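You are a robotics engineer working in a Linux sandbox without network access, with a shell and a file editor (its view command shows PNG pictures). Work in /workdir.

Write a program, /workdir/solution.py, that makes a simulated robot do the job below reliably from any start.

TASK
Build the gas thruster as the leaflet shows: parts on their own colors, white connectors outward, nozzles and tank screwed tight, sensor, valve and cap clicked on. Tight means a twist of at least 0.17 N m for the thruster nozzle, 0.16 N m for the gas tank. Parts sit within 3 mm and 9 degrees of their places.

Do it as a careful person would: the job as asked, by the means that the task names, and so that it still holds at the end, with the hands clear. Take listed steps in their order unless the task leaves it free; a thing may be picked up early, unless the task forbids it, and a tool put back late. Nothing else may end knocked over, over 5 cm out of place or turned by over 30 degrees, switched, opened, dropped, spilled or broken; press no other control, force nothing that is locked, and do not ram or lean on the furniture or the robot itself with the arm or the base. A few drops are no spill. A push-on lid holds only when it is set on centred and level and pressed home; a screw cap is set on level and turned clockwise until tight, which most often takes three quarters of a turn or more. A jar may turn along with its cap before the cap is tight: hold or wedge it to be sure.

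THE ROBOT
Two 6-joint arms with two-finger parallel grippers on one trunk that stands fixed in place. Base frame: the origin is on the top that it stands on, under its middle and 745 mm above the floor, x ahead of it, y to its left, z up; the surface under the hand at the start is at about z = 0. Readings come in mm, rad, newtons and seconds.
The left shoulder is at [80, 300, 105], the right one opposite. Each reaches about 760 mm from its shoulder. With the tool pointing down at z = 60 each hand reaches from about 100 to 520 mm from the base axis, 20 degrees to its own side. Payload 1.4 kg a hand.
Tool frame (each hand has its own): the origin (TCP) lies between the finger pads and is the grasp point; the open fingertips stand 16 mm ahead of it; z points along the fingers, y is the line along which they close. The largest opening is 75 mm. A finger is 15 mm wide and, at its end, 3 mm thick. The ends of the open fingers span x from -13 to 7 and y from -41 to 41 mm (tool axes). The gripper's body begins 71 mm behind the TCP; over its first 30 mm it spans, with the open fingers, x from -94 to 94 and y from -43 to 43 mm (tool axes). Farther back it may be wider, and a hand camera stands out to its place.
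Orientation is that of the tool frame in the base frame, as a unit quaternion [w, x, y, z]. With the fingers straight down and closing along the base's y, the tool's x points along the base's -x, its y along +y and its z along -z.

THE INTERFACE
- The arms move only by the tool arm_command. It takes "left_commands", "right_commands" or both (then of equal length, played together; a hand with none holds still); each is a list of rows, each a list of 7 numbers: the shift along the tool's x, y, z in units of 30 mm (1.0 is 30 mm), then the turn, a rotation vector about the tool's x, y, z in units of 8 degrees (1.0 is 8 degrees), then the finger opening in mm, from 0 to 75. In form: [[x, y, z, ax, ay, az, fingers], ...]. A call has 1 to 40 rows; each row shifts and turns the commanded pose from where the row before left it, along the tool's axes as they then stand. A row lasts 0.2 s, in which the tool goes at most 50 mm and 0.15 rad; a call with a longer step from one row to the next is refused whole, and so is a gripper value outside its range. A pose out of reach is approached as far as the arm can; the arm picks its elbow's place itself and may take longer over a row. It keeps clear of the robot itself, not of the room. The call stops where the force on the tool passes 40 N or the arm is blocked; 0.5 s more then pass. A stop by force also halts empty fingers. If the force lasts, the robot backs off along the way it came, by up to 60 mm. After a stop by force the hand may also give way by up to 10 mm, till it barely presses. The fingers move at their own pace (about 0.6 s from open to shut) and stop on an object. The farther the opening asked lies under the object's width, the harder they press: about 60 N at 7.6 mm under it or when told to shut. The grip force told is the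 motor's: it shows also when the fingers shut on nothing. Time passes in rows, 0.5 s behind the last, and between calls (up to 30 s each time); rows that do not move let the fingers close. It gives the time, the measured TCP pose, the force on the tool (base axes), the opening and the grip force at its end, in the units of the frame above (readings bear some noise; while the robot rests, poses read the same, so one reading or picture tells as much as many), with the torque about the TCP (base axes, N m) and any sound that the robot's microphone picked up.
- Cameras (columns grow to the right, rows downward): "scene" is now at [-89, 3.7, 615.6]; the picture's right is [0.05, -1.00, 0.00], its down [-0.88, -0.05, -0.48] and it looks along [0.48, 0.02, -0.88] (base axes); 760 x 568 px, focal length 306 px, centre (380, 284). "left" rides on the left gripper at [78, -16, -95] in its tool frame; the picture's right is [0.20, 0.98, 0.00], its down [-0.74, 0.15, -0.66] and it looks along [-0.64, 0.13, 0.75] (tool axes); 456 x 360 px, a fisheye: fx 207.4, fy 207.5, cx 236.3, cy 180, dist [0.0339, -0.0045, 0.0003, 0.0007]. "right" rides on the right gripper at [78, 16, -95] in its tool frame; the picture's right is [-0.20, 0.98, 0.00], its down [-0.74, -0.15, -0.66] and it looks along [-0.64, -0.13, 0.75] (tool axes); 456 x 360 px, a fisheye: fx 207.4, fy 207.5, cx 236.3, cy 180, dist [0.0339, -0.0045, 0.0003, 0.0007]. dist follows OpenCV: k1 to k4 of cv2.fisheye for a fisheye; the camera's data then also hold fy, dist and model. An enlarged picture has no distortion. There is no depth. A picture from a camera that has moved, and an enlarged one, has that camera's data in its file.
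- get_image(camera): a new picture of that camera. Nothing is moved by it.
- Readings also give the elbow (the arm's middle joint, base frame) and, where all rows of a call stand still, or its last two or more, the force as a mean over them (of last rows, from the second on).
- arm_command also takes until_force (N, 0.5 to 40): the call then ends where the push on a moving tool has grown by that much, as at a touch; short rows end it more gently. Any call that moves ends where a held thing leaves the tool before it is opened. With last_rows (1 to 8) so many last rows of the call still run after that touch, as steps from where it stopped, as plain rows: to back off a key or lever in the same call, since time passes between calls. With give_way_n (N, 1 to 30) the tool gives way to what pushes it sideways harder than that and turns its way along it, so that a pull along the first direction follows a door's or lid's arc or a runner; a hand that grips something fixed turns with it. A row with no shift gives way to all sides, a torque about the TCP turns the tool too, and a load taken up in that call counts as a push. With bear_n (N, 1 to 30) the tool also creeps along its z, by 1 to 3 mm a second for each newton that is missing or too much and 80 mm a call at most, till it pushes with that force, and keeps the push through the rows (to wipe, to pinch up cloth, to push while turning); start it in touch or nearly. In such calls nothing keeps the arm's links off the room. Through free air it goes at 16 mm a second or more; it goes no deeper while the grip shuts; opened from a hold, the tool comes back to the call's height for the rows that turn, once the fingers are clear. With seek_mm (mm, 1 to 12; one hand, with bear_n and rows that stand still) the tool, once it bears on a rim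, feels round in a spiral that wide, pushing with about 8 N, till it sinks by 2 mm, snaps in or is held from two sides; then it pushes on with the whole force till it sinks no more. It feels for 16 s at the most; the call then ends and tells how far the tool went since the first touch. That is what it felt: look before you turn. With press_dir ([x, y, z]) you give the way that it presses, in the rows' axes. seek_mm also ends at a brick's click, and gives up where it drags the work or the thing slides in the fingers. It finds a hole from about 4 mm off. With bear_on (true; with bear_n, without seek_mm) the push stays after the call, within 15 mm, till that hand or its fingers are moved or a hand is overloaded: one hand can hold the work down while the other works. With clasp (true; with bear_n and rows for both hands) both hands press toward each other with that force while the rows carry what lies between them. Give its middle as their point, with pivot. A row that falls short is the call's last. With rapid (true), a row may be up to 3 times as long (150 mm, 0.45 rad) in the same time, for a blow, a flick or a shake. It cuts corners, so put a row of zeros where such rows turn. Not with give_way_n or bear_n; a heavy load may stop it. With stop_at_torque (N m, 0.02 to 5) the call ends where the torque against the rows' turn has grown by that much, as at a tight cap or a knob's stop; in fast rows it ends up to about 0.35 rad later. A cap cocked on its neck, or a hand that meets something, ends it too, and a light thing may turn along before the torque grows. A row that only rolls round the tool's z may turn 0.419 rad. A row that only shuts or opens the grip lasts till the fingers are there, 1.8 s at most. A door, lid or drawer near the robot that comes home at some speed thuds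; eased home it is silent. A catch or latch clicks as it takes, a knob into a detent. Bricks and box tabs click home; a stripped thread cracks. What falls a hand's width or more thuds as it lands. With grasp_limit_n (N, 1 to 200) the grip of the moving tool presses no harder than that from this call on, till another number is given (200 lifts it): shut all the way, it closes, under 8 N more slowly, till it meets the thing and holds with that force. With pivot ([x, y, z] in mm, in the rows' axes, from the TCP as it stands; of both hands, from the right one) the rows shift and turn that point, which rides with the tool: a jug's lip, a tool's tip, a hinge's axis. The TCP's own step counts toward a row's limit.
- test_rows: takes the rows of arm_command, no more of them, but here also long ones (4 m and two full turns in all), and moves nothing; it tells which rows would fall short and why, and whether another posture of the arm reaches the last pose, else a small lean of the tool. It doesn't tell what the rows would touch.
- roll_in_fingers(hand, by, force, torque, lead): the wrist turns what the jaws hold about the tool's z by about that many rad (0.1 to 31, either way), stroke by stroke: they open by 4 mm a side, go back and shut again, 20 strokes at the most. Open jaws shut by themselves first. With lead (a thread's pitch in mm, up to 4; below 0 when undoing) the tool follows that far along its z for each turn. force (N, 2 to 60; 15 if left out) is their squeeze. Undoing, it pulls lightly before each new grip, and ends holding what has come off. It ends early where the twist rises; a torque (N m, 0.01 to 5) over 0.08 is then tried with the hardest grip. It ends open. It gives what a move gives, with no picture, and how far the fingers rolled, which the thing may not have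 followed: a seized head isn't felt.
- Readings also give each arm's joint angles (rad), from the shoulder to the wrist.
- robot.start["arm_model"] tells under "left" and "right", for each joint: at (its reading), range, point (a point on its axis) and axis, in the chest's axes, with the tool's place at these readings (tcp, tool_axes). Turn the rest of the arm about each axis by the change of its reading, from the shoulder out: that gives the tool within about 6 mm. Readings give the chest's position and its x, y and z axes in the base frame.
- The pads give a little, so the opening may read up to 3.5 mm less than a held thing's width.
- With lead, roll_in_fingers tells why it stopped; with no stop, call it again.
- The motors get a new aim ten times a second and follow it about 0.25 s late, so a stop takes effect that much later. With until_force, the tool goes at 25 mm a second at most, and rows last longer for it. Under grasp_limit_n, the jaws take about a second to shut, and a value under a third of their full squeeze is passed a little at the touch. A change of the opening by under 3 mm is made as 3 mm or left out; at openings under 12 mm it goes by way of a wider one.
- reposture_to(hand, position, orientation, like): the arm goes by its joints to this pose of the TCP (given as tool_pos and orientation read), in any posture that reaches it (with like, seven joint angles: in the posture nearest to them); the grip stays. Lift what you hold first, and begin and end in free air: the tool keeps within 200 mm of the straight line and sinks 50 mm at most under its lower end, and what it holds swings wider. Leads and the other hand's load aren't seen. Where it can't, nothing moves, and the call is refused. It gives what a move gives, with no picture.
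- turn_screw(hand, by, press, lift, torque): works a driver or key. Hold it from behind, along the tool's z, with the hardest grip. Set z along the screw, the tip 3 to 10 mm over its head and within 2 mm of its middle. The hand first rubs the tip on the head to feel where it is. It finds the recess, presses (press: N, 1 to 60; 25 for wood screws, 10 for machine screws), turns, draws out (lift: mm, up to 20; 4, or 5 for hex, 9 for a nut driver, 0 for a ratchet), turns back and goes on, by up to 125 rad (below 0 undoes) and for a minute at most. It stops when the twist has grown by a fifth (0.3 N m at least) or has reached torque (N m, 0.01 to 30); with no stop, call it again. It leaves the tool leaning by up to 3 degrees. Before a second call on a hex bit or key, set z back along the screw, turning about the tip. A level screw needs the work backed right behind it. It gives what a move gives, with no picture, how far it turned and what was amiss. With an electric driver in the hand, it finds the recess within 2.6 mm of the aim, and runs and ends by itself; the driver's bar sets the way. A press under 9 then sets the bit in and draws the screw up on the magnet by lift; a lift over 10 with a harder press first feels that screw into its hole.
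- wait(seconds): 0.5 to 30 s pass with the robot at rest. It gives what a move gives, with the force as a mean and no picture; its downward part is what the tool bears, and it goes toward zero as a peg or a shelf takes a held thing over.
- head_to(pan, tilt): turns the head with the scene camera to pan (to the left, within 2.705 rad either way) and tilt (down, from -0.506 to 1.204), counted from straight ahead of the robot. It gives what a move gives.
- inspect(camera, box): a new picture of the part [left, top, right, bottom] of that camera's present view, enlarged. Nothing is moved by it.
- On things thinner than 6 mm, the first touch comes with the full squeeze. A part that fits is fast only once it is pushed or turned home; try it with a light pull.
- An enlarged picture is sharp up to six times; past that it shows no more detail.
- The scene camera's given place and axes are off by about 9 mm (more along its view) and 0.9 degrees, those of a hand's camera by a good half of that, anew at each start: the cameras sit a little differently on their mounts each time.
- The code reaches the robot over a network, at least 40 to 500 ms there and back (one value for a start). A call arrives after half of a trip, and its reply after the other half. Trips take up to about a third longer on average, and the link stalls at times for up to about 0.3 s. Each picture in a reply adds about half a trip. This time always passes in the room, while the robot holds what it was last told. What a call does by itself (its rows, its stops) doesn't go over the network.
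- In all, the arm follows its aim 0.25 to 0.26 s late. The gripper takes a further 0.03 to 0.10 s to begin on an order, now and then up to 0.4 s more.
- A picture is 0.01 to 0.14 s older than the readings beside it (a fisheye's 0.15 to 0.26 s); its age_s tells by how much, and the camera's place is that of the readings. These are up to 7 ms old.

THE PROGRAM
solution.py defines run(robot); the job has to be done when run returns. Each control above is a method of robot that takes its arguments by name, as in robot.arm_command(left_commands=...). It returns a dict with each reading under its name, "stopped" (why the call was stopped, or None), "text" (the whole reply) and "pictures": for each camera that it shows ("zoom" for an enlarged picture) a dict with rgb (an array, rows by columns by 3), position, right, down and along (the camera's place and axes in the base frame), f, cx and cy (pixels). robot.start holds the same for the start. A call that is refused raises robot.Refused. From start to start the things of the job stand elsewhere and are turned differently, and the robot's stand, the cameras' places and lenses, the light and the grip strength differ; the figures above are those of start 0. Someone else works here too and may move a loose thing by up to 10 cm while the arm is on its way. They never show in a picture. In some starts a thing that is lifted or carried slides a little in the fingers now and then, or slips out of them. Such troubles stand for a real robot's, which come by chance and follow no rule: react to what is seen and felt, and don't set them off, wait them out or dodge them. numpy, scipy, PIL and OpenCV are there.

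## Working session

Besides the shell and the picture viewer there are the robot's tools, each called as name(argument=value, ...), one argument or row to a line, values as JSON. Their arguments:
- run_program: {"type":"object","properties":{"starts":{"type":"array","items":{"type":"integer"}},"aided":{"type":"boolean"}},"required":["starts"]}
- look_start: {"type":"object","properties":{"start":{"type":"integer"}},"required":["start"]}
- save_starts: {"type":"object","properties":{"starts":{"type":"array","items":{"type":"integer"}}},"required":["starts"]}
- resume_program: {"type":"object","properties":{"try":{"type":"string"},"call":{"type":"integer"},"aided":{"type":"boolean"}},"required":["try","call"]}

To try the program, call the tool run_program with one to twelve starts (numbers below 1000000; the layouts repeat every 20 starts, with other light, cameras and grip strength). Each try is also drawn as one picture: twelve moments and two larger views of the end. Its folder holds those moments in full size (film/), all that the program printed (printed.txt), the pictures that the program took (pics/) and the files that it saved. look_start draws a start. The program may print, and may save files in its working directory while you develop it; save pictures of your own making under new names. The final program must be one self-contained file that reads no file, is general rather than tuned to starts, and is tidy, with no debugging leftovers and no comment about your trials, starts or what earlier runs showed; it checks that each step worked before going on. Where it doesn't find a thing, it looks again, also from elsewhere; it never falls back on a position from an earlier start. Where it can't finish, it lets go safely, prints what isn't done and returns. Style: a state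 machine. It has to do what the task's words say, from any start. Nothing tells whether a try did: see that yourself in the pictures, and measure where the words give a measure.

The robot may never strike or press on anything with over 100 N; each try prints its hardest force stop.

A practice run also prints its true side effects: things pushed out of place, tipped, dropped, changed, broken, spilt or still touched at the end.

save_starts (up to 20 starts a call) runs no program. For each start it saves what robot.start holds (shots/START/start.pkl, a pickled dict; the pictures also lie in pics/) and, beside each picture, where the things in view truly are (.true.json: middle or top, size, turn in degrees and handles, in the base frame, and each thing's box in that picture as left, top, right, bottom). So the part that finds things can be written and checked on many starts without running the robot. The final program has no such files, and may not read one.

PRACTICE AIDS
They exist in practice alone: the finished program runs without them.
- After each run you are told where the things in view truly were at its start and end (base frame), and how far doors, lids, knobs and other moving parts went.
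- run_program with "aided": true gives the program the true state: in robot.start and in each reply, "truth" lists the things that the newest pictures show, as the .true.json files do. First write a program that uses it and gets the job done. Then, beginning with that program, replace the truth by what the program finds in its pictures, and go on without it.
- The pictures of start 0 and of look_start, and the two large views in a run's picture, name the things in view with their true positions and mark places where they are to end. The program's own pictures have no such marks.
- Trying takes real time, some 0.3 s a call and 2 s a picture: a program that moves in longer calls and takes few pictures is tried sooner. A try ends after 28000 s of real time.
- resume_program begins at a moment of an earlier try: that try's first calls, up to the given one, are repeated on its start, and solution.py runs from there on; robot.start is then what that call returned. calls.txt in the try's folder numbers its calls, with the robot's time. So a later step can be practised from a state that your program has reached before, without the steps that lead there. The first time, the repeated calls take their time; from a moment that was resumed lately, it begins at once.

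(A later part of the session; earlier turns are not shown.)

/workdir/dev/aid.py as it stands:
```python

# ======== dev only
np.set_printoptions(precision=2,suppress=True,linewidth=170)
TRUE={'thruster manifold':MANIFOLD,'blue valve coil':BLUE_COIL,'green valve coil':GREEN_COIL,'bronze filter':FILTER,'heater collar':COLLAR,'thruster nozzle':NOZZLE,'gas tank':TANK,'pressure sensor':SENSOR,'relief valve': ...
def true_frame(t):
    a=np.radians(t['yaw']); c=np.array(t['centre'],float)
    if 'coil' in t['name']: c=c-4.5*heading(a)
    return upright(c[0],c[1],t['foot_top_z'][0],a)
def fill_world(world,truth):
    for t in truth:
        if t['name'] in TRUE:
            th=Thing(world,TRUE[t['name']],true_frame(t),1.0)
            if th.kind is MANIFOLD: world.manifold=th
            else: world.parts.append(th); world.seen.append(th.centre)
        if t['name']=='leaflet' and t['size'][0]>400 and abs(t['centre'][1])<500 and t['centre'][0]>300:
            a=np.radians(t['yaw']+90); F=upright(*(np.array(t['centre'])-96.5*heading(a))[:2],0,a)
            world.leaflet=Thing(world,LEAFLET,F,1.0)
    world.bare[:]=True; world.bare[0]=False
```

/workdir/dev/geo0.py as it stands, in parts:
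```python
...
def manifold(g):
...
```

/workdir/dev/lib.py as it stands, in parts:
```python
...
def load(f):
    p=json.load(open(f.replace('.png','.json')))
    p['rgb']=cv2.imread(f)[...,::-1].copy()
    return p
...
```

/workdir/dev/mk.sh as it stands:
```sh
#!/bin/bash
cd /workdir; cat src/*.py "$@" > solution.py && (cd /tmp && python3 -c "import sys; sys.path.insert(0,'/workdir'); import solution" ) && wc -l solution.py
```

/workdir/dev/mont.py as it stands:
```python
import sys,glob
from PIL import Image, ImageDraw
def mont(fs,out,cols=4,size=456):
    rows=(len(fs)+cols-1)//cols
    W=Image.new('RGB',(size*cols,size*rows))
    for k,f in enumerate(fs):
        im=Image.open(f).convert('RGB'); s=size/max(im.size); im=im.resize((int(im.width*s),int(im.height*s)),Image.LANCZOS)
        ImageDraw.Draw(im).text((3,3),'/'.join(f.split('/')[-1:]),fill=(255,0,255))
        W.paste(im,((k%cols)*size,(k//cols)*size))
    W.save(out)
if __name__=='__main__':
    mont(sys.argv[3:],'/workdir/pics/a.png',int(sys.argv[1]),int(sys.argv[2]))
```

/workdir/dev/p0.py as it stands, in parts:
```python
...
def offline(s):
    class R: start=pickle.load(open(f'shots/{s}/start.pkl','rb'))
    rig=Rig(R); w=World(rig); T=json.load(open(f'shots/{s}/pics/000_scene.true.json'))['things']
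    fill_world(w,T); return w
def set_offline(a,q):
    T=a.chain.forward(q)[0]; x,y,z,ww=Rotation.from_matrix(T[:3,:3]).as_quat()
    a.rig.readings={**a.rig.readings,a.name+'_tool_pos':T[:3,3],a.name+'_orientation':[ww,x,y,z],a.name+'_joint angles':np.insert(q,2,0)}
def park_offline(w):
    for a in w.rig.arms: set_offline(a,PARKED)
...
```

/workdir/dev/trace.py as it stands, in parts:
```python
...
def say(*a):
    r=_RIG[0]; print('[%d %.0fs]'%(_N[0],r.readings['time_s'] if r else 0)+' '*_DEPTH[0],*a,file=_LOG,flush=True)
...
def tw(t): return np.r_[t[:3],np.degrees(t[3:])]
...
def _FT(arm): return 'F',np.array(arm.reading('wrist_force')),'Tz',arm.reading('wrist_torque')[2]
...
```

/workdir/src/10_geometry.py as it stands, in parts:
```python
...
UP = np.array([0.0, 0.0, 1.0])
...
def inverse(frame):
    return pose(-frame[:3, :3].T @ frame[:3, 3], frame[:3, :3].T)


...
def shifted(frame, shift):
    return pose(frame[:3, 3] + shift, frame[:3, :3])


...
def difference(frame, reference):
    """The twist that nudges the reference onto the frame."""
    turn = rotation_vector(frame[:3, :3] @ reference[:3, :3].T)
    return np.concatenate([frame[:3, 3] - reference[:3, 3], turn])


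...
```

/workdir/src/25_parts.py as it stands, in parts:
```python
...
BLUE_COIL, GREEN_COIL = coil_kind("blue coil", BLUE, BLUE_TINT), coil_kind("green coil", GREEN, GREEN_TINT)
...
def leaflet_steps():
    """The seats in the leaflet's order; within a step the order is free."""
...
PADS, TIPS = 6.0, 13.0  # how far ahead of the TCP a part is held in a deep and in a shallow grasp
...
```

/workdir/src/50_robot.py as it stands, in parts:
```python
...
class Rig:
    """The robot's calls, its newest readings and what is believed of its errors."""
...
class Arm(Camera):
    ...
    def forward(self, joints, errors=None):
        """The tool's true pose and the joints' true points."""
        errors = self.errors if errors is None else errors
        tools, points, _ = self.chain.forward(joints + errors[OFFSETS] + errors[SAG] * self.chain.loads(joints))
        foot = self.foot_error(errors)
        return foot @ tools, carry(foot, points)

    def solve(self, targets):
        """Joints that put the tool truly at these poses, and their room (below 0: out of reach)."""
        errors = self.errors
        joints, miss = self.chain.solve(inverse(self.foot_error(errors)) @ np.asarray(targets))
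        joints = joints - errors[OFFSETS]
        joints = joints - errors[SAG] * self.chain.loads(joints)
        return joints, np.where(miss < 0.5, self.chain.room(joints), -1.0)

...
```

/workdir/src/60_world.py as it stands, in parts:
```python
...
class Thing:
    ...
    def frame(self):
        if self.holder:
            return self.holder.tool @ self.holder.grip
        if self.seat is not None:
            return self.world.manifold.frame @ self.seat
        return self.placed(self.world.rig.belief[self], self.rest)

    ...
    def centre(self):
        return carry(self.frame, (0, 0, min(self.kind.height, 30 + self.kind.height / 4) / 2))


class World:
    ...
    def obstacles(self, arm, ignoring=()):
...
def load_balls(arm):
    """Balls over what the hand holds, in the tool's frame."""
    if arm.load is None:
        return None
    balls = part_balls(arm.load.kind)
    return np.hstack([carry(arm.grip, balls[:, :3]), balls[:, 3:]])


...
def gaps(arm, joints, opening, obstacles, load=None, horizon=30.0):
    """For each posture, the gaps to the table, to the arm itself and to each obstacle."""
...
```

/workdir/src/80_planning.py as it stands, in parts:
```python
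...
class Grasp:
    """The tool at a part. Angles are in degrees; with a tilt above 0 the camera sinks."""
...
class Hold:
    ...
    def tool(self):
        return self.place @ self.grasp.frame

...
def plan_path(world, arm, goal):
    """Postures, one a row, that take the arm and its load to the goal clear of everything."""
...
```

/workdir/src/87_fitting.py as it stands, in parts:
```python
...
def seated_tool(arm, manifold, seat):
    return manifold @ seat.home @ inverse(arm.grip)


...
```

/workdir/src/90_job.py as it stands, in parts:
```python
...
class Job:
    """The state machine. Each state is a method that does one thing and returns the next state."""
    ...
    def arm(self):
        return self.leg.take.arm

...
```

```bash
cd /workdir; sort -k2 -n /tmp/mem.log | tail -1; pkill -f "sleep 20"; grep -v "== TAKE_STOCK\|== CHOOSE\|== RECOVER\|== FETCH\|== CARRY\|== INSERT\|== FASTEN\|== VERIFY\|== TICK" runs/027_start65/log.txt | cut -c1-215 | sed -n '8,62p'
```

```text
07:42:51 1679
[9 0s]   found scene blue coil(379,-40) m0.92 nozzle(317,-14) m0.88 nozzle(486,-94) m0.82 sensor(497,-197) m0.81 -blue coil -nozzle -sensor
[11 0s]   found scene blue coil(-41,111) m0.81
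[13 0s]   found scene blue coil(-41,111) m0.86 -blue coil
[14 0s]   found scene green coil(440,-377) m0.87 collar(646,-254) m0.86 -green coil
[16 0s]   found scene green coil(441,-377) m0.88 -green coil
[20 0s]   found scene valve(301,129) m0.73 -valve
[32 35s]   found scene collar(646,-254) m0.92 green coil(561,-304) m0.92 -collar
[33 35s]   found scene valve(301,129) m0.75 -valve
[34 35s]   found scene collar(646,-254) m0.94 -collar
[37 35s] plan_leg 1.0s green coil r tilt0 lev20 spin0 at[ 441. -377.] c1.2 -> r tilt0 lev20 spin0 at[ 137. -131.] c2.3 SEAT
[37 35s] == LEARN_ARM
[40 48s] check r manifold s0.98 n402 moved [ 4.34 -4.18  0.28] local [-0.05 -0.1   0.06  0.01  0.1   0.03]
[43 54s] check r manifold s0.99 n411 moved [ 3.33 -2.63  0.11] local [-0.01 -0.02  0.1   0.13 -0.07 -0.02]
[46 59s] check r manifold s0.92 n379 moved [3.68 0.47 0.08] local [ 0.33  0.36  0.18  0.02 -0.05 -0.18]
[49 64s] check r manifold s0.97 n400 moved [ 0.9  -0.79  0.14] local [-0.55 -0.03  0.3   0.07  0.04  0.32]
[52 68s] check r manifold s0.98 n396 moved [ 0.22 -0.15  0.01] local [ 0.03 -0.02 -0.39  0.12  0.08  0.08]
[55 72s] check r manifold s0.98 n401 moved [ 0.19  0.07 -0.  ] local [-0.08 -0.07  0.4   0.08  0.19  0.19]
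[58 79s] check r manifold s0.94 n363 moved [ 0.26  0.04 -0.01] local [-0.08  0.46 -0.13  0.2   0.04 -0.21]
[61 83s] check r manifold s0.93 n373 moved [0.08 0.   0.01] local [ 0.24  0.3  -0.07  0.07  0.04  0.08]
[63 88s] plan_leg 0.8s green coil r tilt0 lev20 spin0 at[ 455. -382.] c1.5 -> r tilt0 lev20 spin0 at[ 150. -139.] c2.3 SEAT
[66 94s] check r green coil s0.91 n110 moved [-0.3   0.61  0.1 ] local [ 0.28 -0.21 -0.83  0.04  0.34  0.07]
[72 102s] close_on gap 23.4 grip vs plan [ 0.09 -0.   -1.07]
[75 106s] check_load green coil  s0.74 n69 gap 23.4 change [ 0.06 -0.76  0.42 -0.01 -0.82  0.26]
[77 113s] check_load green coil  s0.69 n65 gap 23.4 change [ 0.23  0.01 -0.12 -0.07  0.39 -0.01]
[78 113s] check r manifold s0.98 n404 moved [0.05 0.15 0.01] local [ 0.25  0.09  0.01  0.01 -0.02  0.07]
[84 124s] sink to -7.0 () {'first': 8} calls 4 foot [ 0.38  0.94 -0.35] lead [-0.45 -1.81 -4.07] F [0.1 0.6 5. ] Tz 0.02
[88 129s]  check r manifold s0.98 n468 moved [-0.23 -0.68  0.08] local [ 0.06  0.02  0.01  0.04 -0.06  0.  ]
[89 129s] check_seat s0.98 n87 [-0.53  0.08  0.2   0.04  0.23  0.09]
[90 136s] plan_leg 0.5s blue coil r tilt0 lev20 spin0 at[390. -45.] c1.5 -> r tilt0 lev20 spin0 at[ 224. -239.] c2.3 SEAT
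[93 141s] check r blue coil s0.95 n115 moved [-1.01 -0.1  -0.35] local [ 0.01  0.27 -0.64 -0.3   0.04 -0.33]
[103 154s] close_on gap 23.4 grip vs plan [-0.07 -0.   -0.97]
[106 158s] check_load blue coil  s0.81 n75 gap 23.4 change [-0.48 -0.75  0.43  0.11 -0.22  0.17]
[108 164s] check_load blue coil  s0.69 n64 gap 23.4 change [-0.22 -0.16  0.21  0.09 -0.87  0.33]
[109 164s] check r manifold s0.99 n435 moved [ 0.35  0.34 -0.19] local [ 0.11 -0.01  0.23 -0.11  0.03 -0.17]
[116 175s] sink to -7.0 () {'first': 8} calls 2 foot [-0.27  1.21 23.1 ] lead [-0.12  0.41 -4.73] F [ 1.  -0.2  6. ] Tz 0.01
[117 181s] wiggle 7.0 foot [-1.18 -0.3  19.27] lead [1.1  0.15 0.86]
[120 186s] sink to -7.0 () {} calls 3 foot [ 0.55 -0.11 -0.69] lead [ 0.04  0.34 -6.3 ] F [-0.6  0.8  6.8] Tz -0.04
[124 191s]  check r manifold s1.00 n517 moved [-0.87  0.42  0.05] local [-0.06 -0.13  0.34 -0.1   0.07  0.02]
[125 191s] check_seat s0.76 n69 [ 0.9  -0.01  0.24 -0.15 -1.17 -0.12]
[126 196s] plan_leg 0.3s green coil r tilt18 lev20 spin180 at[ 575. -307.] c2.4 -> r tilt18 lev20 spin180 at[220. -86.] c4.6 SEAT
[129 202s] check r green coil s0.85 n108 moved [ 0.85 -1.45 -0.13] local [ 0.57 -0.32 -0.71  0.06  0.37 -0.11]
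[139 215s] close_on gap 23.4 grip vs plan [ 0.76 -0.    0.22]
[142 219s] check_load green coil  s0.76 n79 gap 23.4 change [ 0.57 -0.88 -0.01  0.04  0.65  0.4 ]
[143 225s] TROUBLE the right arm fell short
[145 229s] == PUT_BACK
[150 242s] sink to -9 () {} calls 1 foot [ 1.03 -3.17 13.27] lead [ -2.18   3.38 -20.86] F [-0.7 -2.7 15.7] Tz 0.01
[154 247s] check FAILED: the green coil is not where it was s0.20 n30
[154 247s] TROUBLE the green coil is not where it was
[158 257s] == SEARCH
[159 257s]   found scene green coil(147,16) LYING m0.83 valve(310,123) m0.76 -valve
[159 257s] plan_leg 6.8s green coil l tilt-45 lev20 spin0 at[143.   4.] c3.0 -> l tilt-45 lev20 spin0 at[220. 120.] c3.1 STOP
[159 257s] == LEARN_ARM
[162 273s] check FAILED: the manifold is not where it was s0.11 n58
[165 281s] check FAILED: the manifold is not where it was s0.10 n34
[168 286s] check FAILED: the manifold is not where it was s0.13 n67
```

```bash
cd /workdir && cat > dev/tr.py <<'E'
"""changes of the true places: tr.py DIR NAME [from to]"""
import json,glob,sys
last=None
for f in sorted(glob.glob(sys.argv[1]+'/t_*.json')):
    n=int(f[-9:-5])
    if len(sys.argv)>3 and not int(sys.argv[3])<=n<=int(sys.argv[4]): continue
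    k=[(tuple(t['centre']),t['yaw']) for t in json.load(open(f)) if sys.argv[2] in t['name']]
    if k and k!=last: print(n,*k); last=k
E
python3 dev/tr.py runs/027_start65 manifold 100 200; sed -n '141,151p' runs/027_start65/calls.txt | cut -c1-260; ls runs/027_start65/film
```

```text
106 ((216.0, -169.0, 24.0), 126.0)
154 ((139.0, -105.0, 24.0), 146.0)
141 219.0 s arm_command
142 219.4 s inspect
143 224.8 s arm_command
144 226.0 s reposture_to
145 229.3 s arm_command
146 233.4 s reposture_to
147 237.3 s arm_command
148 238.4 s reposture_to
149 240.7 s arm_command
150 242.4 s arm_command
151 243.5 s reposture_to
00_0s.png
01_59s.png
02_113s.png
03_233s.png
04_362s.png
05_623s.png
06_770s.png
07_1058s.png
08_1305s.png
09_1782s.png
10_2089s.png
11_2371s.png
```

```bash
cd /workdir && python3 dev/mont.py 2 700 runs/027_start65/film/02_113s.png runs/027_start65/film/03_233s.png; python3 dev/tr.py runs/027_start65 "" 141 154 | cut -c1-700
```

```text
142 ((216.0, -169.0, 24.0), 126.0) ((-28.0, 98.0, 12.0), -34.0) ((219.0, -249.0, 26.0), -54.0) ((566.0, -323.0, 67.0), 164.0) ((141.0, -141.0, 26.0), 126.0) ((267.0, -16.0, 18.0), -165.0) ((649.0, -272.0, 14.0), -98.0) ((491.0, -111.0, 17.0), 25.0) ((339.0, -106.0, 17.0), 125.0) ((323.0, -29.0, 17.0), 117.0) ((405.0, -242.0, 17.0), -123.0) ((346.0, -383.0, 49.0), -41.0) ((502.0, -214.0, 17.0), 38.0) ((310.0, 114.0, 14.0), 169.0) ((428.0, -321.0, 10.0), -48.0) ((549.0, 61.0, 133.0), -45.0)
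154 ((139.0, -105.0, 24.0), 146.0) ((-28.0, 98.0, 12.0), -34.0) ((170.0, -178.0, 26.0), -32.0) ((144.0, 11.0, 17.0), -115.0) ((59.0, -105.0, 26.0), 147.0) ((267.0, -16.0, 18.0), -165.0) ((649.0, -272.0, 14.0), -98.0) ((491.0, -111.0, 17.0), 25.0) ((339.0, -106.0, 17.0), 125.0) ((323.0, -29.0, 17.0), 117.0) ((405.0, -242.0, 17.0), -123.0) ((346.0, -383.0, 49.0), -41.0) ((502.0, -214.0, 17.0), 38.0) ((310.0, 114.0, 14.0), 169.0) ((428.0, -321.0, 10.0), -48.0) ((549.0, 61.0, 133.0), -45.0)
```

View /workdir/pics/a.png

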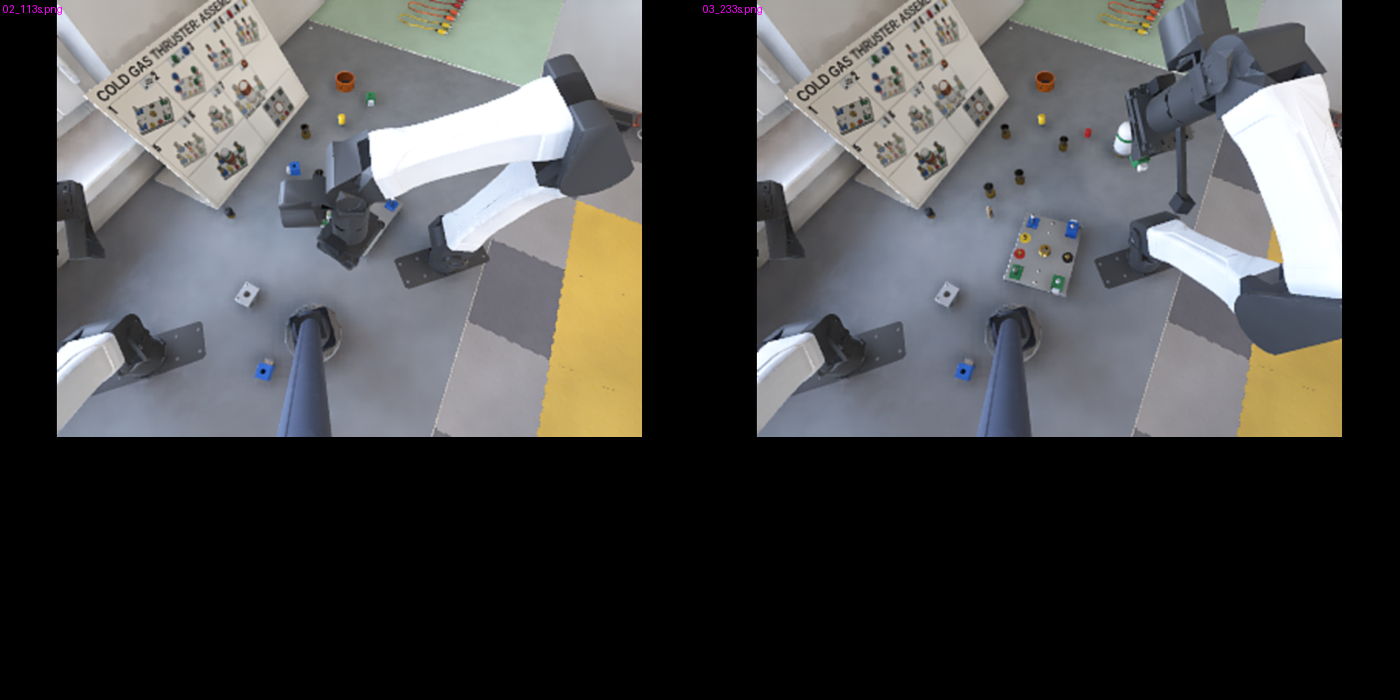

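```bash
cd /workdir && ls runs/027_start65 | grep -v "^[ot]_"; grep -c . runs/027_start65/calls.txt; grep -l "fell short" runs/02[3-7]*/log.txt; grep -B6 -A3 "left arm fell short" runs/027_start65/log.txt | cut -c1-220; sed -n 1,200p src/40_kinematics.py | sed -n '30,120p'
```

```text
calls.txt
film
film.png
log.txt
pics
printed.txt
solution.py
1135
runs/024_start50/log.txt
runs/027_start65/log.txt
[331 676s] plan_leg 3.9s blue coil l tilt-45 lev20 spin270 across at[256.  82.] c5.1 -> l tilt-45 lev20 spin270 across at[160. 150.] c5.1 STOP
[331 676s] == FETCH
[334 688s] check l blue coil s0.88 n114 moved [-1.28 -0.18 -0.65] local [-0.16  0.02 -0.1   0.07 -0.05 -0.68]
[342 700s] close_on gap 32.0 grip vs plan [ 2.19  0.   -1.47]
[345 704s] check_load blue coil  s0.84 n78 gap 32.0 change [-2.4  -0.23  2.17  0.55 -0.05  0.9 ]
[345 704s] == SET_ASIDE
[346 710s] TROUBLE the left arm fell short
[346 710s] == RECOVER
[347 711s] == TAKE_STOCK
[348 717s] == PUT_BACK
        steps = np.eye(4) + np.sin(turns) * self.screws + (1 - np.cos(turns)) * (self.screws @ self.screws)
        for index in range(1, 6):
            steps[..., index, :, :] = steps[..., index - 1, :, :] @ steps[..., index, :, :]
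        points = (steps[..., :3, :3] @ self.points[..., None])[..., 0] + steps[..., :3, 3]
        axes = (steps[..., :3, :3] @ self.axes[..., None])[..., 0]
        return steps[..., 5, :, :] @ self.tool, points, axes

    def solve(self, targets, seed=None):
        """Joints for tool poses, and by how much each misses its pose."""
        wrists = (targets @ inverse(self.tool) @ [*self.points[5], 1])[:, :3] - self.foot
        joints = np.tile([0.0, 0.6, 1.4, 0.9, math.pi / 2, 0.0] if seed is None else seed, (len(targets), 1))
        joints[:, 0] = np.arctan2(wrists[:, 1], wrists[:, 0]) * self.axes[0, 2]
        live, miss = np.arange(len(targets)), np.zeros(len(targets))
        for _ in range(20):
            tools, points, axes = self.forward(joints[live])
            turn = rotation_vector(targets[live, :3, :3] @ tools[:, :3, :3].transpose(0, 2, 1))
            error = np.hstack([targets[live, :3, 3] - tools[:, :3, 3], 200 * turn])
            gains = np.concatenate([np.cross(axes, tools[:, None, :3, 3] - points), 200 * axes], 2)
            step = np.linalg.solve(gains @ gains.transpose(0, 2, 1) + 30 * np.eye(6),
                                   gains @ error[..., None])[..., 0]
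            joints[live] += step / np.maximum(1, np.abs(step).max(1, keepdims=True) / 0.5)
            joints[:, 2], joints[:, 5] = np.maximum(joints[:, 2], STRAIGHT_ELBOW), wrap(joints[:, 5])
            miss[live] = np.linalg.norm(error, axis=1)
            live = live[miss[live] > 0.05]
            if len(live) == 0:
                break
        return joints, miss

    def room(self, joints):
        """How many rad the joint is from its limit that is nearest to one."""
        return np.minimum(joints - self.range[:, 0], self.range[:, 1] - joints).min(-1)

    def loads(self, joints):
        """The torque of the arm's own weight about each joint, in N m."""
        tool, points, axes = self.forward(joints)
        centres = MASS_PLACES @ np.concatenate([points, tool[..., None, :3, 3]], -2)
        moments = np.cross(centres[..., None, :, :] - points[..., None, :], -9.81e-3 * MASSES[:, None] * UP)
        return np.einsum("jm,...jmk,...jk->...j", np.arange(6)[:, None] <= [1, 2, 3, 5], moments, axes)


class Belief:
    """A Kalman filter over named groups of unknowns."""

    def __init__(self):
        self.slots, self.mean, self.covariance = {}, np.zeros(0), np.zeros((0, 0))

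    def __getitem__(self, key):
        return self.mean[self.slots[key]]

    def deviation(self, key):
        return np.sqrt(self.covariance.diagonal()[self.slots[key]])

    def reset(self, key, mean, deviation):
        if key not in self.slots:
            self.slots[key] = len(self.mean) + np.arange(len(mean))
            self.mean = np.pad(self.mean, (0, len(mean)))
            self.covariance = np.pad(self.covariance, (0, len(mean)))
        slot = self.slots[key]
        self.mean[slot], self.covariance[slot], self.covariance[:, slot] = mean, 0, 0
        self.loosen(key, deviation)

    def loosen(self, key, deviation):
        self.covariance[self.slots[key], self.slots[key]] += np.square(deviation)

    def update(self, keys, residual, noise, gate=30.0):
        """Take in that residual(*groups) is zero but for noise; refuses what seems unlikely."""
        slot = np.concatenate([self.slots[key] for key in keys])
        cuts = np.cumsum([len(self.slots[key]) for key in keys])[:-1]
        mean = self.mean
        for _ in range(2):
            error = residual(*np.split(mean[slot], cuts))
            gains = np.array([residual(*np.split(mean[slot] + step, cuts)) - error
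                              for step in 1e-5 * np.eye(len(slot))]).T / 1e-5
            error = error + gains @ (self.mean - mean)[slot]
            link = self.covariance[:, slot] @ gains.T
            weight = np.linalg.inv(gains @ link[slot] + noise)
            mean = self.mean - link @ weight @ error
        if error @ weight @ error > gate:
            return False
        self.mean, self.covariance = mean, self.covariance - link @ weight @ link.T
        self.covariance = (self.covariance + self.covariance.T) / 2
        return True


# An arm's errors: its foot's twist, joint offsets, sag per N m, and its camera's twist.
FOOT, OFFSETS, SAG, MOUNT = slice(0, 6), slice(6, 12), slice(12, 18), slice(18, 24)
ARM_ERRORS = np.concatenate([np.zeros(12), np.radians([0, 0.05, 0.08, 0.3, 1.05, 0]), np.zeros(6)])
ARM_DEVIATION = np.concatenate([spread(3, (0.4, 1.2, 0.4)), np.radians([1.5, 0.7, 0.7, 2, 2, 2]),
                                np.radians([0.001, 0.03, 0.08, 0.15, 0.3, 0.001]), spread(5, 0.6)])
```

```bash
cd /workdir && cat > solution.py <<'E'
def run(robot):
    print(robot.start["text"][:1500])
E
```

```text
(no output)
```

resume_program(
  try="027_start65",
  call=143,
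)

```text
start 65: the program ran to its end; ended at 225 s after 0 calls; force stops 0; side effects: th coil2 is still touched; picture: runs/028_start65/film.png
truly, at the start (base frame, mm): thruster manifold middle [216.0, -169.0, 24.0], turned 126.0 degrees; blue valve coil middle [-28.0, 98.0, 12.0], turned -34.0 degrees; blue valve coil middle [386.0, -52.0, 12.0], turned 81.0 degrees; green valve coil middle [560.0, -320.0, 12.0], turned 164.0 degrees; green valve coil middle [447.0, -396.0, 12.0], turned -33.0 degrees; bronze filter middle [267.0, -16.0, 18.0], turned -165.0 degrees; heater collar middle [649.0, -272.0, 14.0], turned -98.0 degrees; thruster nozzle middle [491.0, -111.0, 17.0], turned 25.0 degrees; thruster nozzle middle [339.0, -106.0, 17.0], turned 125.0 degrees; thruster nozzle middle [323.0, -29.0, 17.0], turned 117.0 degrees; thruster nozzle middle [405.0, -242.0, 17.0], turned -123.0 degrees; gas tank middle [346.0, -383.0, 49.0], turned -41.0 degrees; pressure sensor middle [502.0, -214.0, 17.0], turned 38.0 degrees; relief valve middle [310.0, 114.0, 14.0], turned 169.0 degrees; fill port cap middle [428.0, -321.0, 10.0], turned -48.0 degrees; leaflet middle [549.0, 61.0, 133.0], turned -45.0 degrees
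truly, at the end (base frame, mm): thruster manifold middle [139.0, -105.0, 24.0], turned 146.0 degrees; blue valve coil middle [-28.0, 98.0, 12.0], turned -34.0 degrees; blue valve coil middle [170.0, -179.0, 26.0], turned -32.0 degrees; green valve coil middle [218.0, -111.0, 60.0], turned 125.0 degrees; green valve coil middle [60.0, -105.0, 26.0], turned 147.0 degrees; bronze filter middle [267.0, -16.0, 18.0], turned -165.0 degrees; heater collar middle [649.0, -272.0, 14.0], turned -98.0 degrees; thruster nozzle middle [491.0, -111.0, 17.0], turned 25.0 degrees; thruster nozzle middle [339.0, -106.0, 17.0], turned 125.0 degrees; thruster nozzle middle [323.0, -29.0, 17.0], turned 117.0 degrees; thruster nozzle middle [405.0, -242.0, 17.0], turned -123.0 degrees; gas tank middle [346.0, -383.0, 49.0], turned -41.0 degrees; pressure sensor middle [502.0, -214.0, 17.0], turned 38.0 degrees; relief valve middle [310.0, 114.0, 14.0], turned 169.0 degrees; leaflet middle [549.0, 61.0, 133.0], turned -45.0 degrees
time_s: 224.8
left_tool_pos: [189.3, 299.0, 195.1]
left_orientation: [0.228, -0.001, 0.974, -0.001]
left_wrist_force: [0.0, -0.3, -0.2]
left_mean force: [0.03, 0.24, 0.09]
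left_wrist_torque: [-0.03, 0.01, -0.01]
left_finger_gap: 74.9
left_grasp_force: 0.0
left_joint angles: [0.003, -0.728, 0.0, 2.007, 1.401, 1.569, 0.005]
left_elbow: [-95.8, 300.0, 302.1]
right_tool_pos: [233.1, -123.1, 83.0]
right_orientation: [0.18, 0.436, 0.874, -0.118]
right_wrist_force: [0.2, -8.2, -0.8]
right_mean force: [4.28, -4.17, 4.83]
right_wrist_torque: [-0.11, -0.16, 0.06]
right_finger_gap: 23.4
right_grasp_force: 59.1
right_joint angles: [0.902, 0.023, 0.0, 1.962, 1.325, 1.974, 1.862]
right_elbow: [76.0, -279.0, 369.1]
right joints allow a turn about the tool's z of: [0.175, -4.189]
chest position: [-0.0, 0.0, 104.9]
chest axes: [[1.0, 0.0, 0.0], [0.0, 1.0, 0.0], [0.0, 0.0, 1.0]]
head pan, tilt: [-0.311, 1.077]
```

```bash
cd /workdir && dev/mk.sh && cat > dev/d2.py <<'E'
exec(open('/workdir/dev/p0.py').read().split("if __name__")[0])
w=offline(5); park_offline(w); steps=leaflet_steps(); arm=w.rig.arms[1]
def near(xy): return min(w.parts,key=lambda p:np.linalg.norm(p.centre[:2]-xy))
def seat_near(xy): return min(steps[0],key=lambda s:np.linalg.norm((w.manifold.frame@s.home)[:2,3]-xy))
near((447,-396)).seat=seat_near((141,-141)).home; near((386,-52)).seat=seat_near((219,-249)).home
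part=near((560,-320)); seat=seat_near((213,-96))
g=Grasp(GREEN_COIL,20,PADS,18,180)
set_offline(arm,arm.solve([shifted(part.frame@g.frame,50*UP)])[0][0]); arm.load,arm.grip=part,inverse(g.frame); arm.opening=0
arm.rig.readings={**arm.rig.readings,'right_finger_gap':23.4}
goal=arm.solve([shifted(seated_tool(arm,w.manifold.frame,seat),42*UP)])[0][0]
path=plan_path(w,arm,goal); print(arm.joints,goal)
G=gaps(arm,path,23.4,w.obstacles(arm),load_balls(arm))
for q,g_ in zip(path,G): print((arm.forward(q)[0]@arm.grip)[:3,3].round(),q,g_[0].round(),g_[1].round(),g_[2:].min().round(),g_[2:].argmin())
E
python3 dev/d2.py
```

```text
2507 solution.py
[-0.04  0.87  0.75  1.2   1.65  0.23] [0.97 0.   1.96 1.27 1.87 1.93]
[ 558. -304.   52.] [-0.01  0.84  0.79  1.2   1.65  0.28] 30.0 30.0 30.0 0
[ 543. -271.   57.] [0.06 0.79 0.86 1.21 1.67 0.39] 30.0 30.0 30.0 0
[ 526. -241.   61.] [0.12 0.73 0.94 1.21 1.68 0.5 ] 30.0 30.0 30.0 0
[ 507. -212.   65.] [0.18 0.68 1.01 1.22 1.69 0.6 ] 30.0 30.0 30.0 0
[ 486. -187.   68.] [0.25 0.62 1.09 1.22 1.71 0.71] 30.0 30.0 30.0 0
[ 463. -163.   70.] [0.31 0.57 1.17 1.22 1.72 0.81] 30.0 30.0 30.0 0
[ 440. -143.   72.] [0.37 0.51 1.24 1.23 1.74 0.92] 30.0 30.0 30.0 0
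[ 415. -126.   73.] [0.43 0.46 1.32 1.23 1.75 1.03] 30.0 30.0 30.0 0
[ 391. -111.   74.] [0.5  0.41 1.39 1.24 1.76 1.13] 30.0 30.0 30.0 0
[ 365. -100.   74.] [0.56 0.35 1.47 1.24 1.78 1.24] 30.0 30.0 30.0 0
[340. -91.  73.] [0.62 0.3  1.55 1.25 1.79 1.34] 30.0 30.0 30.0 0
[315. -86.  71.] [0.69 0.24 1.62 1.25 1.81 1.45] 30.0 30.0 30.0 0
[291. -83.  69.] [0.75 0.19 1.7  1.26 1.82 1.56] 30.0 30.0 30.0 0
[268. -83.  66.] [0.81 0.14 1.77 1.26 1.83 1.66] 30.0 30.0 30.0 0
[246. -85.  63.] [0.87 0.08 1.85 1.27 1.85 1.77] 30.0 30.0 22.0 10
[225. -90.  58.] [0.94 0.03 1.93 1.27 1.86 1.87] 30.0 30.0 11.0 10
[215. -93.  56.] [0.97 0.   1.96 1.27 1.87 1.93] 30.0 30.0 11.0 10
```

```bash
cd /workdir && cat >> dev/trace.py <<'E'
_plan_path=plan_path
def plan_path(world,arm,goal):
    path=_plan_path(world,arm,goal); plan_path.last=path
    return path
_go=go
def go(world,arm,posture):
    b=arm.joints; known=arm.aim_known
    try: _go(world,arm,posture)
    finally:
        e=difference(arm.tool,arm.forward(posture)[0])
        if np.linalg.norm(e[:3])>7 and arm.tool[2,3]<170:
            say('  go off',tw(e),'dq',arm.joints-posture,'known',known,'rows',len(plan_path.last),*_FT(arm))
            if np.linalg.norm(e[:3])>15:
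                for q in [b,*plan_path.last]: say('     ',arm.forward(q)[0][:3,3].round(),q)
E
cat > dev/stop.py <<'E'
_call2=Rig.call
class _Stop(Exception): pass
def _stopping(self,name,**k):
    if _N[0]>=STOP_AT: raise _Stop
    return _call2(self,name,**k)
Rig.call=_stopping
def run(robot):
    try: Job(robot).run()
    except _Stop: pass
E
echo "STOP_AT=160" > /tmp/s.py; dev/mk.sh dev/trace.py dev/stop.py /tmp/s.py
```

```text
2635 solution.py
```

run_program(
  starts=[65],
  aided=true,
)

```text
start 65: the program ran to its end; ended at 260 s after 160 calls; force stops 0; side effects: none; picture: runs/029_start65/film.png
truly, at the start (base frame, mm): thruster manifold middle [216.0, -169.0, 24.0], turned 126.0 degrees; blue valve coil middle [-28.0, 98.0, 12.0], turned -34.0 degrees; blue valve coil middle [386.0, -52.0, 12.0], turned 81.0 degrees; green valve coil middle [560.0, -320.0, 12.0], turned 164.0 degrees; green valve coil middle [447.0, -396.0, 12.0], turned -33.0 degrees; bronze filter middle [267.0, -16.0, 18.0], turned -165.0 degrees; heater collar middle [649.0, -272.0, 14.0], turned -98.0 degrees; thruster nozzle middle [491.0, -111.0, 17.0], turned 25.0 degrees; thruster nozzle middle [339.0, -106.0, 17.0], turned 125.0 degrees; thruster nozzle middle [323.0, -29.0, 17.0], turned 117.0 degrees; thruster nozzle middle [405.0, -242.0, 17.0], turned -123.0 degrees; gas tank middle [346.0, -383.0, 49.0], turned -41.0 degrees; pressure sensor middle [502.0, -214.0, 17.0], turned 38.0 degrees; relief valve middle [310.0, 114.0, 14.0], turned 169.0 degrees; fill port cap middle [428.0, -321.0, 10.0], turned -48.0 degrees; leaflet middle [549.0, 61.0, 133.0], turned -45.0 degrees
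truly, at the end (base frame, mm): thruster manifold middle [216.0, -169.0, 24.0], turned 126.0 degrees; blue valve coil middle [-28.0, 98.0, 12.0], turned -34.0 degrees; blue valve coil middle [219.0, -249.0, 26.0], turned -54.0 degrees; green valve coil middle [439.0, -184.0, 12.0], turned 160.0 degrees; green valve coil middle [141.0, -141.0, 26.0], turned 125.0 degrees; bronze filter middle [267.0, -16.0, 18.0], turned -165.0 degrees; heater collar middle [649.0, -272.0, 14.0], turned -98.0 degrees; thruster nozzle middle [491.0, -111.0, 17.0], turned 25.0 degrees; thruster nozzle middle [339.0, -106.0, 17.0], turned 125.0 degrees; thruster nozzle middle [323.0, -29.0, 17.0], turned 117.0 degrees; thruster nozzle middle [405.0, -242.0, 17.0], turned -123.0 degrees; gas tank middle [346.0, -383.0, 49.0], turned -41.0 degrees; pressure sensor middle [502.0, -214.0, 17.0], turned 38.0 degrees; relief valve middle [310.0, 114.0, 14.0], turned 169.0 degrees; fill port cap middle [428.0, -321.0, 10.0], turned -48.0 degrees; leaflet middle [549.0, 61.0, 133.0], turned -45.0 degrees
Trouble: the green coil has left the fingers.
```

```bash
cd /workdir && grep -A22 "go off" runs/029_start65/log.txt | cut -c1-200 | tail -40; python3 dev/tr.py runs/029_start65 manifold
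```

```text
[143 231s]   go off [194.48 -25.41   9.15   3.36   6.58  18.65] dq [-0.48  0.52 -0.71  0.03 -0.12 -0.83] known True rows 16 F [-6.2 -3.1 -3.1] Tz -0.04
[143 231s]       [ 573. -308.   74.] [-0.04  1.06  0.43  1.42  1.65  0.21]
[143 231s]       [ 568. -291.   78.] [-0.01  1.02  0.48  1.41  1.65  0.27]
[143 231s]       [ 554. -257.   84.] [0.06 0.95 0.58 1.41 1.67 0.38]
[143 231s]       [ 537. -225.   90.] [0.12 0.89 0.68 1.4  1.68 0.49]
[143 231s]       [ 518. -196.   95.] [0.19 0.82 0.78 1.39 1.7  0.6 ]
[143 231s]       [ 496. -169.   99.] [0.25 0.75 0.89 1.39 1.71 0.71]
[143 231s]       [ 473. -145.  102.] [0.31 0.68 0.99 1.38 1.73 0.82]
[143 231s]       [ 447. -125.  105.] [0.38 0.61 1.09 1.37 1.74 0.93]
[143 231s]       [ 421. -107.  106.] [0.44 0.55 1.19 1.37 1.76 1.04]
[143 231s]       [393. -93. 106.] [0.51 0.48 1.29 1.36 1.77 1.15]
[143 231s]       [365. -83. 106.] [0.57 0.41 1.39 1.35 1.79 1.26]
[143 231s]       [337. -76. 104.] [0.63 0.34 1.49 1.35 1.8  1.37]
[143 231s]       [309. -72. 101.] [0.7  0.27 1.59 1.34 1.82 1.48]
[143 231s]       [282. -72.  97.] [0.76 0.21 1.69 1.33 1.83 1.59]
[143 231s]       [256. -75.  92.] [0.82 0.14 1.79 1.33 1.85 1.7 ]
[143 231s]       [232. -81.  85.] [0.89 0.07 1.89 1.32 1.86 1.8 ]
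[143 231s]       [220. -85.  82.] [0.92 0.04 1.94 1.32 1.87 1.86]
[143 231s] TROUBLE the green coil has left the fingers
[143 231s] == RECOVER
[146 236s] == TAKE_STOCK
[147 239s] == SEARCH
[148 239s]   found scene green coil(450,-174) m0.88 nozzle(497,-98) m0.88 nozzle(345,-97) m0.85 sensor(510,-201) m0.82 -nozzle -nozzle -sensor
1 ((216.0, -169.0, 24.0), 126.0)
```

```bash
cd /workdir && cat > dev/lg.sh <<'E'
#!/bin/bash
# lg.sh DIR FROM TO [width]: log lines of these calls, without the state names
awk -v a=$2 -v b=$3 '{n=substr($1,2)+0; if(n>=a&&n<=b) print}' /workdir/runs/$1/log.txt | grep -v "== " | sed 's/  */ /g; s/ local .*//' | cut -c1-${4:-190}
E
chmod +x dev/lg.sh; dev/lg.sh 027_start65 200 470 | grep -v "check l manifold\|check r manifold"; python3 dev/tr.py runs/027_start65 "blue valve" 200 470 | cut -c1-150
```

```text
[216 384s] plan_leg 6.8s blue coil l tilt-45 lev20 spin180 at[-35. 101.] c4.8 -> l tilt-45 lev20 spin180 at[190. 180.] c3.0 STOP
[219 400s] check l blue coil s0.87 n110 moved [ 0.46 0.33 -0.08]
[227 410s] unsettled [-3.89 1.41 5.15 0.54 0.69 -0.87] lead [ 15.26 -6.18 -16.42 -1.09 -1.38 3.24] q [ 2.69 0.3 2.24 1.01 2.17 -0.79] F [-6. 13.3 18.8] Tz -1.41 time_s: 410.5 left_tool_pos: 
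[227 410s] TROUBLE the blue coil or something by it is in the way of the fingers
[233 426s] found scene blue coil(-35,101) m0.72
[233 426s] plan_leg 7.4s blue coil l tilt-36 lev14 spin180 slant at[-35. 101.] c6.8 -> l tilt-36 lev14 spin180 at[190. 180.] c2.0 STOP
[236 446s] lookalike [0. 0. 0.] e60 -> 74
[236 446s] check l blue coil s0.88 n113 moved [-0.11 0.64 -0.23]
[240 453s] close_on gap 23.8 grip vs plan [ 0.58 0. -0.01]
[243 456s] check_load blue coil s0.89 n74 gap 23.4 change [ 4.68 -0.03 0.68 0.3 1.56 2.71]
[245 473s] * arm_command {} stopped in row 21 (left hand): the held thing left the tool; the commanded pose is now the measured one {'the left forearm leant on something, up to 15 N': ''}
[245 473s] TROUBLE the blue coil has left the fingers
[250 482s] found scene blue coil(254,220) LYING m0.72
[250 482s] plan_leg 6.6s green coil l tilt-45 lev20 spin0 at[140. 6.] c9.0 -> l tilt-45 lev20 spin0 at[190. 150.] c5.1 STOP
[253 497s] check l green coil s0.95 n121 moved [-1.11 0.29 0.29]
[263 510s] close_on gap 23.4 grip vs plan [ 0.94 -0. -0.32]
[266 514s] check_load green coil s0.89 n67 gap 23.4 change [-0.64 0.13 0.78 -0.48 0.42 0.25]
[270 526s] sink to -9 () {} calls 1 foot [-17.05 0.35 20.97] lead [ 17.03 -1.98 -29.14] F [ 0.7 -1. 0.1] Tz 0.05
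[274 530s] check l green coil s0.83 n106 moved [-1.12 -0.26 -0.25]
[275 539s] plan_leg 0.4s green coil l tilt0 lev20 spin180 at[172. 150.] c1.1 -> l tilt0 lev20 spin180 at[112. -27.] c2.3 SEAT
[278 544s] check l green coil s0.87 n110 moved [-0.26 -0.21 0.04]
[282 550s] close_on gap 23.4 grip vs plan [-0.13 0. 0.25]
[285 554s] check_load green coil s0.75 n77 gap 23.4 change [ 0.2 0.3 0.04 -0.03 0.71 0.32]
[287 558s] check_load green coil s0.57 n59 gap 23.4 change [ 0.12 -0.2 -0.3 0.06 -1.04 0.48]
[293 567s] sink to -7.0 () {'first': 8} calls 1 foot [ 0.78 -2.24 33.03] lead [-1.38 0.75 -4.06] F [-0.3 -1.3 2.6] Tz 0.01
[294 572s] wiggle 7.0 foot [ 0.61 -0.15 29.76] lead [-0.64 0.25 0.33]
[298 579s] sink to -7.0 () {} calls 4 foot [-0.19 0.37 -0.18] lead [-0.41 1.01 -6.83] F [ 0.7 -2.4 5.1] Tz -0.02
[303 584s] check_seat s0.84 n88 [ 0.03 0.04 -0.05 0.15 0.08 -0.09]
[304 590s] plan_leg 10.4s blue coil r TOUCH [265.23 239.19 28. ] z[ 0.25 0.66 -0.71] y[-0.94 0.35 0. ] at[244. 214.] -> r TOUCH [215.23 152.59 28. ] z[ 0.25 0.66 -0.71] y[-0.94 0.35 0. ] at[
[307 608s] check r blue coil s0.74 n103 moved [-0.87 0.34 -0.06]
[312 623s] TROUBLE the blue coil had to be drawn over the table
[317 632s] found scene blue coil(205,134) LYING m0.65
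[317 632s] plan_leg 10.5s blue coil r TOUCH [195.2 151.13 28. ] z[ 0.13 0.4 -0.91] y[-0.95 0.32 0. ] at[195. 128.] -> r TOUCH [245.2 64.53 28. ] z[ 0.13 0.4 -0.91] y[-0.95 0.32 0. ] at[245. 
[320 651s] check r blue coil s0.79 n111 moved [-0.75 0.06 0.11]
[326 667s] TROUBLE the blue coil had to be drawn over the table
[331 676s] found scene nozzle(324,-17) m0.88 blue coil(252,94) LYING m0.71 -nozzle
[331 676s] plan_leg 3.9s blue coil l tilt-45 lev20 spin270 across at[256. 82.] c5.1 -> l tilt-45 lev20 spin270 across at[160. 150.] c5.1 STOP
[334 688s] check l blue coil s0.88 n114 moved [-1.28 -0.18 -0.65]
[342 700s] close_on gap 32.0 grip vs plan [ 2.19 0. -1.47]
[345 704s] check_load blue coil s0.84 n78 gap 32.0 change [-2.4 -0.23 2.17 0.55 -0.05 0.9 ]
[346 710s] TROUBLE the left arm fell short
[353 731s] sink to -9 () {} calls 1 foot [ 1.41 -1.13 -2.06] lead [-2.26 1.76 -5.4 ] F [-1.3 0.8 3.3] Tz -0.01
[357 736s] check l blue coil s0.90 n116 moved [ 0.62 0.18 -0.76]
[358 741s] plan_leg 4.3s blue coil l tilt-45 lev14 spin270 across at[258. 81.] c4.8 -> l tilt-36 lev14 spin270 across at[160. 150.] c4.4 STOP
[361 750s] check l blue coil s0.91 n99 moved [-0.24 -0.23 -0.14]
[367 760s] close_on gap 32.0 grip vs plan [ 0.85 0. -0.16]
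[370 764s] check_load blue coil s0.89 n84 gap 32.0 change [-1.85 0.21 1.62 -0.35 -0.46 0.6 ]
[374 774s] sink to -9 () {} calls 1 foot [-0.57 1.93 0.39] lead [ 1.4 -0.82 -7.22] F [-0.8 -0.9 4.5] Tz 0.05
[378 779s] lookalike [0. 0. 0.] e35 -> 53
[378 779s] check l blue coil s0.76 n87 moved [ 1.87 -0.43 2.46]
[379 785s] plan_leg 0.4s blue coil l tilt0 lev20 spin0 at[162. 149.] c1.1 -> l tilt0 lev20 spin0 at[217. -92.] c2.4 SEAT
[382 789s] check l blue coil s0.79 n95 moved [ 0.12 -0.43 0.19]
[387 797s] close_on gap 23.4 grip vs plan [0.21 0. 0.05]
[390 801s] check_load blue coil s0.73 n68 gap 23.4 change [-0.96 0.25 0.3 0. -0.92 0.06]
[391 804s] * arm_command {} stopped in row 6 (left hand): the held thing left the tool; the commanded pose is now the measured one {}
[391 804s] TROUBLE the blue coil has left the fingers
[396 812s] found scene blue coil(219,70) LYING m0.89 filter(266,-5) m0.83 -filter
[396 812s] plan_leg 13.0s blue coil l tilt90 lev14 spin270 across at[226. 80.] c2.7 -> l tilt90 lev14 spin270 across at[170. 156.] c2.7 STOP
[399 835s] check FAILED: the blue coil is not where it was s0.00 n0
[399 835s] TROUBLE the blue coil is not where it was
[404 846s] found scene blue coil(281,37) LYING m0.90
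[404 846s] plan_leg 4.9s blue coil r tilt-54 lev20 spin90 across at[288. 47.] c6.8 -> r tilt-45 lev20 spin90 across at[ 280. -150.] c5.6 STOP
[407 858s] check r blue coil s0.64 n58 moved [-0.74 -0.2 0.43]
[412 868s] close_on gap 32.0 grip vs plan [0.48 0. 0.2 ]
[415 871s] check_load blue coil s0.73 n65 gap 32.0 change [-0.5 -0.87 0.05 0.09 0.36 0.24]
[419 884s] sink to -9 () {} calls 1 foot [ 0.19 -0.9 2.76] lead [-1.26 1.5 -9.46] F [-4.6 -4.8 17.3] Tz -0.68
[423 889s] check r blue coil s0.88 n114 moved [ 0.44 -0.94 0.13]
[424 895s] plan_leg 0.4s blue coil r tilt0 lev20 spin180 at[ 280. -155.] c1.1 -> r tilt0 lev20 spin180 at[217. -92.] c2.3 SEAT
[427 899s] check r blue coil s0.81 n103 moved [-0.45 0.35 0.17]
[436 912s] close_on gap 23.4 grip vs plan [-0.41 -0. -0.52]
[439 915s] check_load blue coil s0.75 n75 gap 23.4 change [-1.1 -0.94 0.63 -0.37 0.8 0.21]
[441 922s] check_load blue coil s0.72 n73 gap 23.4 change [-0.37 0.08 1.5 0.18 -3.88 -0.15]
[452 938s] sink to -7.0 () {'first': 8} calls 5 foot [-0.01 1.26 0.37] lead [ 1.27 -1.53 -7.37] F [0.3 1.5 6. ] Tz 0.02
[457 943s] check_seat s0.84 n88 [-0.42 0.17 0.34 0.22 1.02 -0.58]
[458 950s] plan_leg 2.4s nozzle r tilt0 lev15 spin0 at[342. -92.] c0.8 -> r tilt0 lev15 spin0 stroke210 at[217. -94.] c4.2 SEAT
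[461 957s] check r nozzle s0.84 n153 moved [-0.66 0.18 0. ]
[469 969s] close_on gap 22.4 grip vs plan [ 0.52 -0. -0.26]
202 ((-28.0, 98.0, 12.0), -34.0) ((170.0, -178.0, 26.0), -32.0)
243 ((-39.0, 109.0, 45.0), -55.0) ((170.0, -178.0, 26.0), -32.0)
250 ((263.0, 206.0, 12.0), -61.0) ((170.0, -178.0, 26.0), -32.0)
317 ((211.0, 122.0, 12.0), -58.0) ((170.0, -178.0, 26.0), -32.0)
331 ((260.0, 84.0, 12.0), 15.0) ((170.0, -178.0, 26.0), -32.0)
345 ((259.0, 83.0, 59.0), 14.0) ((170.0, -178.0, 26.0), -32.0)
357 ((262.0, 82.0, 12.0), 15.0) ((170.0, -178.0, 26.0), -32.0)
370 ((259.0, 83.0, 59.0), 15.0) ((170.0, -178.0, 26.0), -32.0)
378 ((172.0, 142.0, 12.0), 1.0) ((170.0, -178.0, 26.0), -32.0)
390 ((171.0, 143.0, 60.0), 1.0) ((170.0, -178.0, 26.0), -32.0)
396 ((226.0, 58.0, 12.0), -37.0) ((170.0, -178.0, 26.0), -32.0)
399 ((286.0, 23.0, 12.0), -35.0) ((170.0, -178.0, 26.0), -32.0)
415 ((286.0, 21.0, 59.0), -35.0) ((170.0, -178.0, 26.0), -32.0)
423 ((271.0, -165.0, 12.0), 179.0) ((170.0, -178.0, 26.0), -32.0)
439 ((271.0, -167.0, 60.0), 179.0) ((170.0, -178.0, 26.0), -32.0)
441 ((218.0, -105.0, 67.0), -34.0) ((170.0, -178.0, 26.0), -32.0)
456 ((218.0, -106.0, 26.0), -34.0) ((170.0, -178.0, 26.0), -32.0)
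```

```bash
cd /workdir && cat > solution.py <<'E'
def run(robot):
    print(*[l for l in robot.start["text"].split("\n") if not l.startswith(("right","chest","head"))],sep="\n")
E
```

```text
(no output)
```

resume_program(
  try="027_start65",
  call=227,
)

```text
start 65: the program ran to its end; ended at 411 s after 0 calls; force stops 0; side effects: none; picture: runs/030_start65/film.png
truly, at the start (base frame, mm): thruster manifold middle [216.0, -169.0, 24.0], turned 126.0 degrees; blue valve coil middle [-28.0, 98.0, 12.0], turned -34.0 degrees; blue valve coil middle [386.0, -52.0, 12.0], turned 81.0 degrees; green valve coil middle [560.0, -320.0, 12.0], turned 164.0 degrees; green valve coil middle [447.0, -396.0, 12.0], turned -33.0 degrees; bronze filter middle [267.0, -16.0, 18.0], turned -165.0 degrees; heater collar middle [649.0, -272.0, 14.0], turned -98.0 degrees; thruster nozzle middle [491.0, -111.0, 17.0], turned 25.0 degrees; thruster nozzle middle [339.0, -106.0, 17.0], turned 125.0 degrees; thruster nozzle middle [323.0, -29.0, 17.0], turned 117.0 degrees; thruster nozzle middle [405.0, -242.0, 17.0], turned -123.0 degrees; gas tank middle [346.0, -383.0, 49.0], turned -41.0 degrees; pressure sensor middle [502.0, -214.0, 17.0], turned 38.0 degrees; relief valve middle [310.0, 114.0, 14.0], turned 169.0 degrees; fill port cap middle [428.0, -321.0, 10.0], turned -48.0 degrees; leaflet middle [549.0, 61.0, 133.0], turned -45.0 degrees
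truly, at the end (base frame, mm): thruster manifold middle [139.0, -105.0, 24.0], turned 146.0 degrees; blue valve coil middle [-28.0, 98.0, 12.0], turned -34.0 degrees; blue valve coil middle [170.0, -178.0, 26.0], turned -32.0 degrees; green valve coil middle [144.0, 11.0, 17.0], turned -115.0 degrees; green valve coil middle [59.0, -105.0, 26.0], turned 147.0 degrees; bronze filter middle [267.0, -16.0, 18.0], turned -165.0 degrees; heater collar middle [649.0, -272.0, 14.0], turned -98.0 degrees; thruster nozzle middle [491.0, -111.0, 17.0], turned 25.0 degrees; thruster nozzle middle [339.0, -106.0, 17.0], turned 125.0 degrees; thruster nozzle middle [323.0, -29.0, 17.0], turned 117.0 degrees; thruster nozzle middle [405.0, -242.0, 17.0], turned -123.0 degrees; gas tank middle [346.0, -383.0, 49.0], turned -41.0 degrees; pressure sensor middle [502.0, -214.0, 17.0], turned 38.0 degrees; relief valve middle [310.0, 114.0, 14.0], turned 169.0 degrees; fill port cap middle [428.0, -321.0, 10.0], turned -48.0 degrees
time_s: 410.5
left_tool_pos: [-52.1, 112.6, 23.4]
left_orientation: [0.122, 0.912, -0.218, 0.325]
left_wrist_force: [-6.1, 12.6, 18.7]
left_wrist_torque: [0.61, 2.16, -1.4]
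left_finger_gap: 35.3
left_grasp_force: 0.1
left_joint angles: [2.691, 0.304, 0.0, 2.236, 1.009, 2.171, -0.794]
left_elbow: [-28.9, 257.0, 357.0]
left joints allow a turn about the tool's z of: [1.222, -2.967]
```

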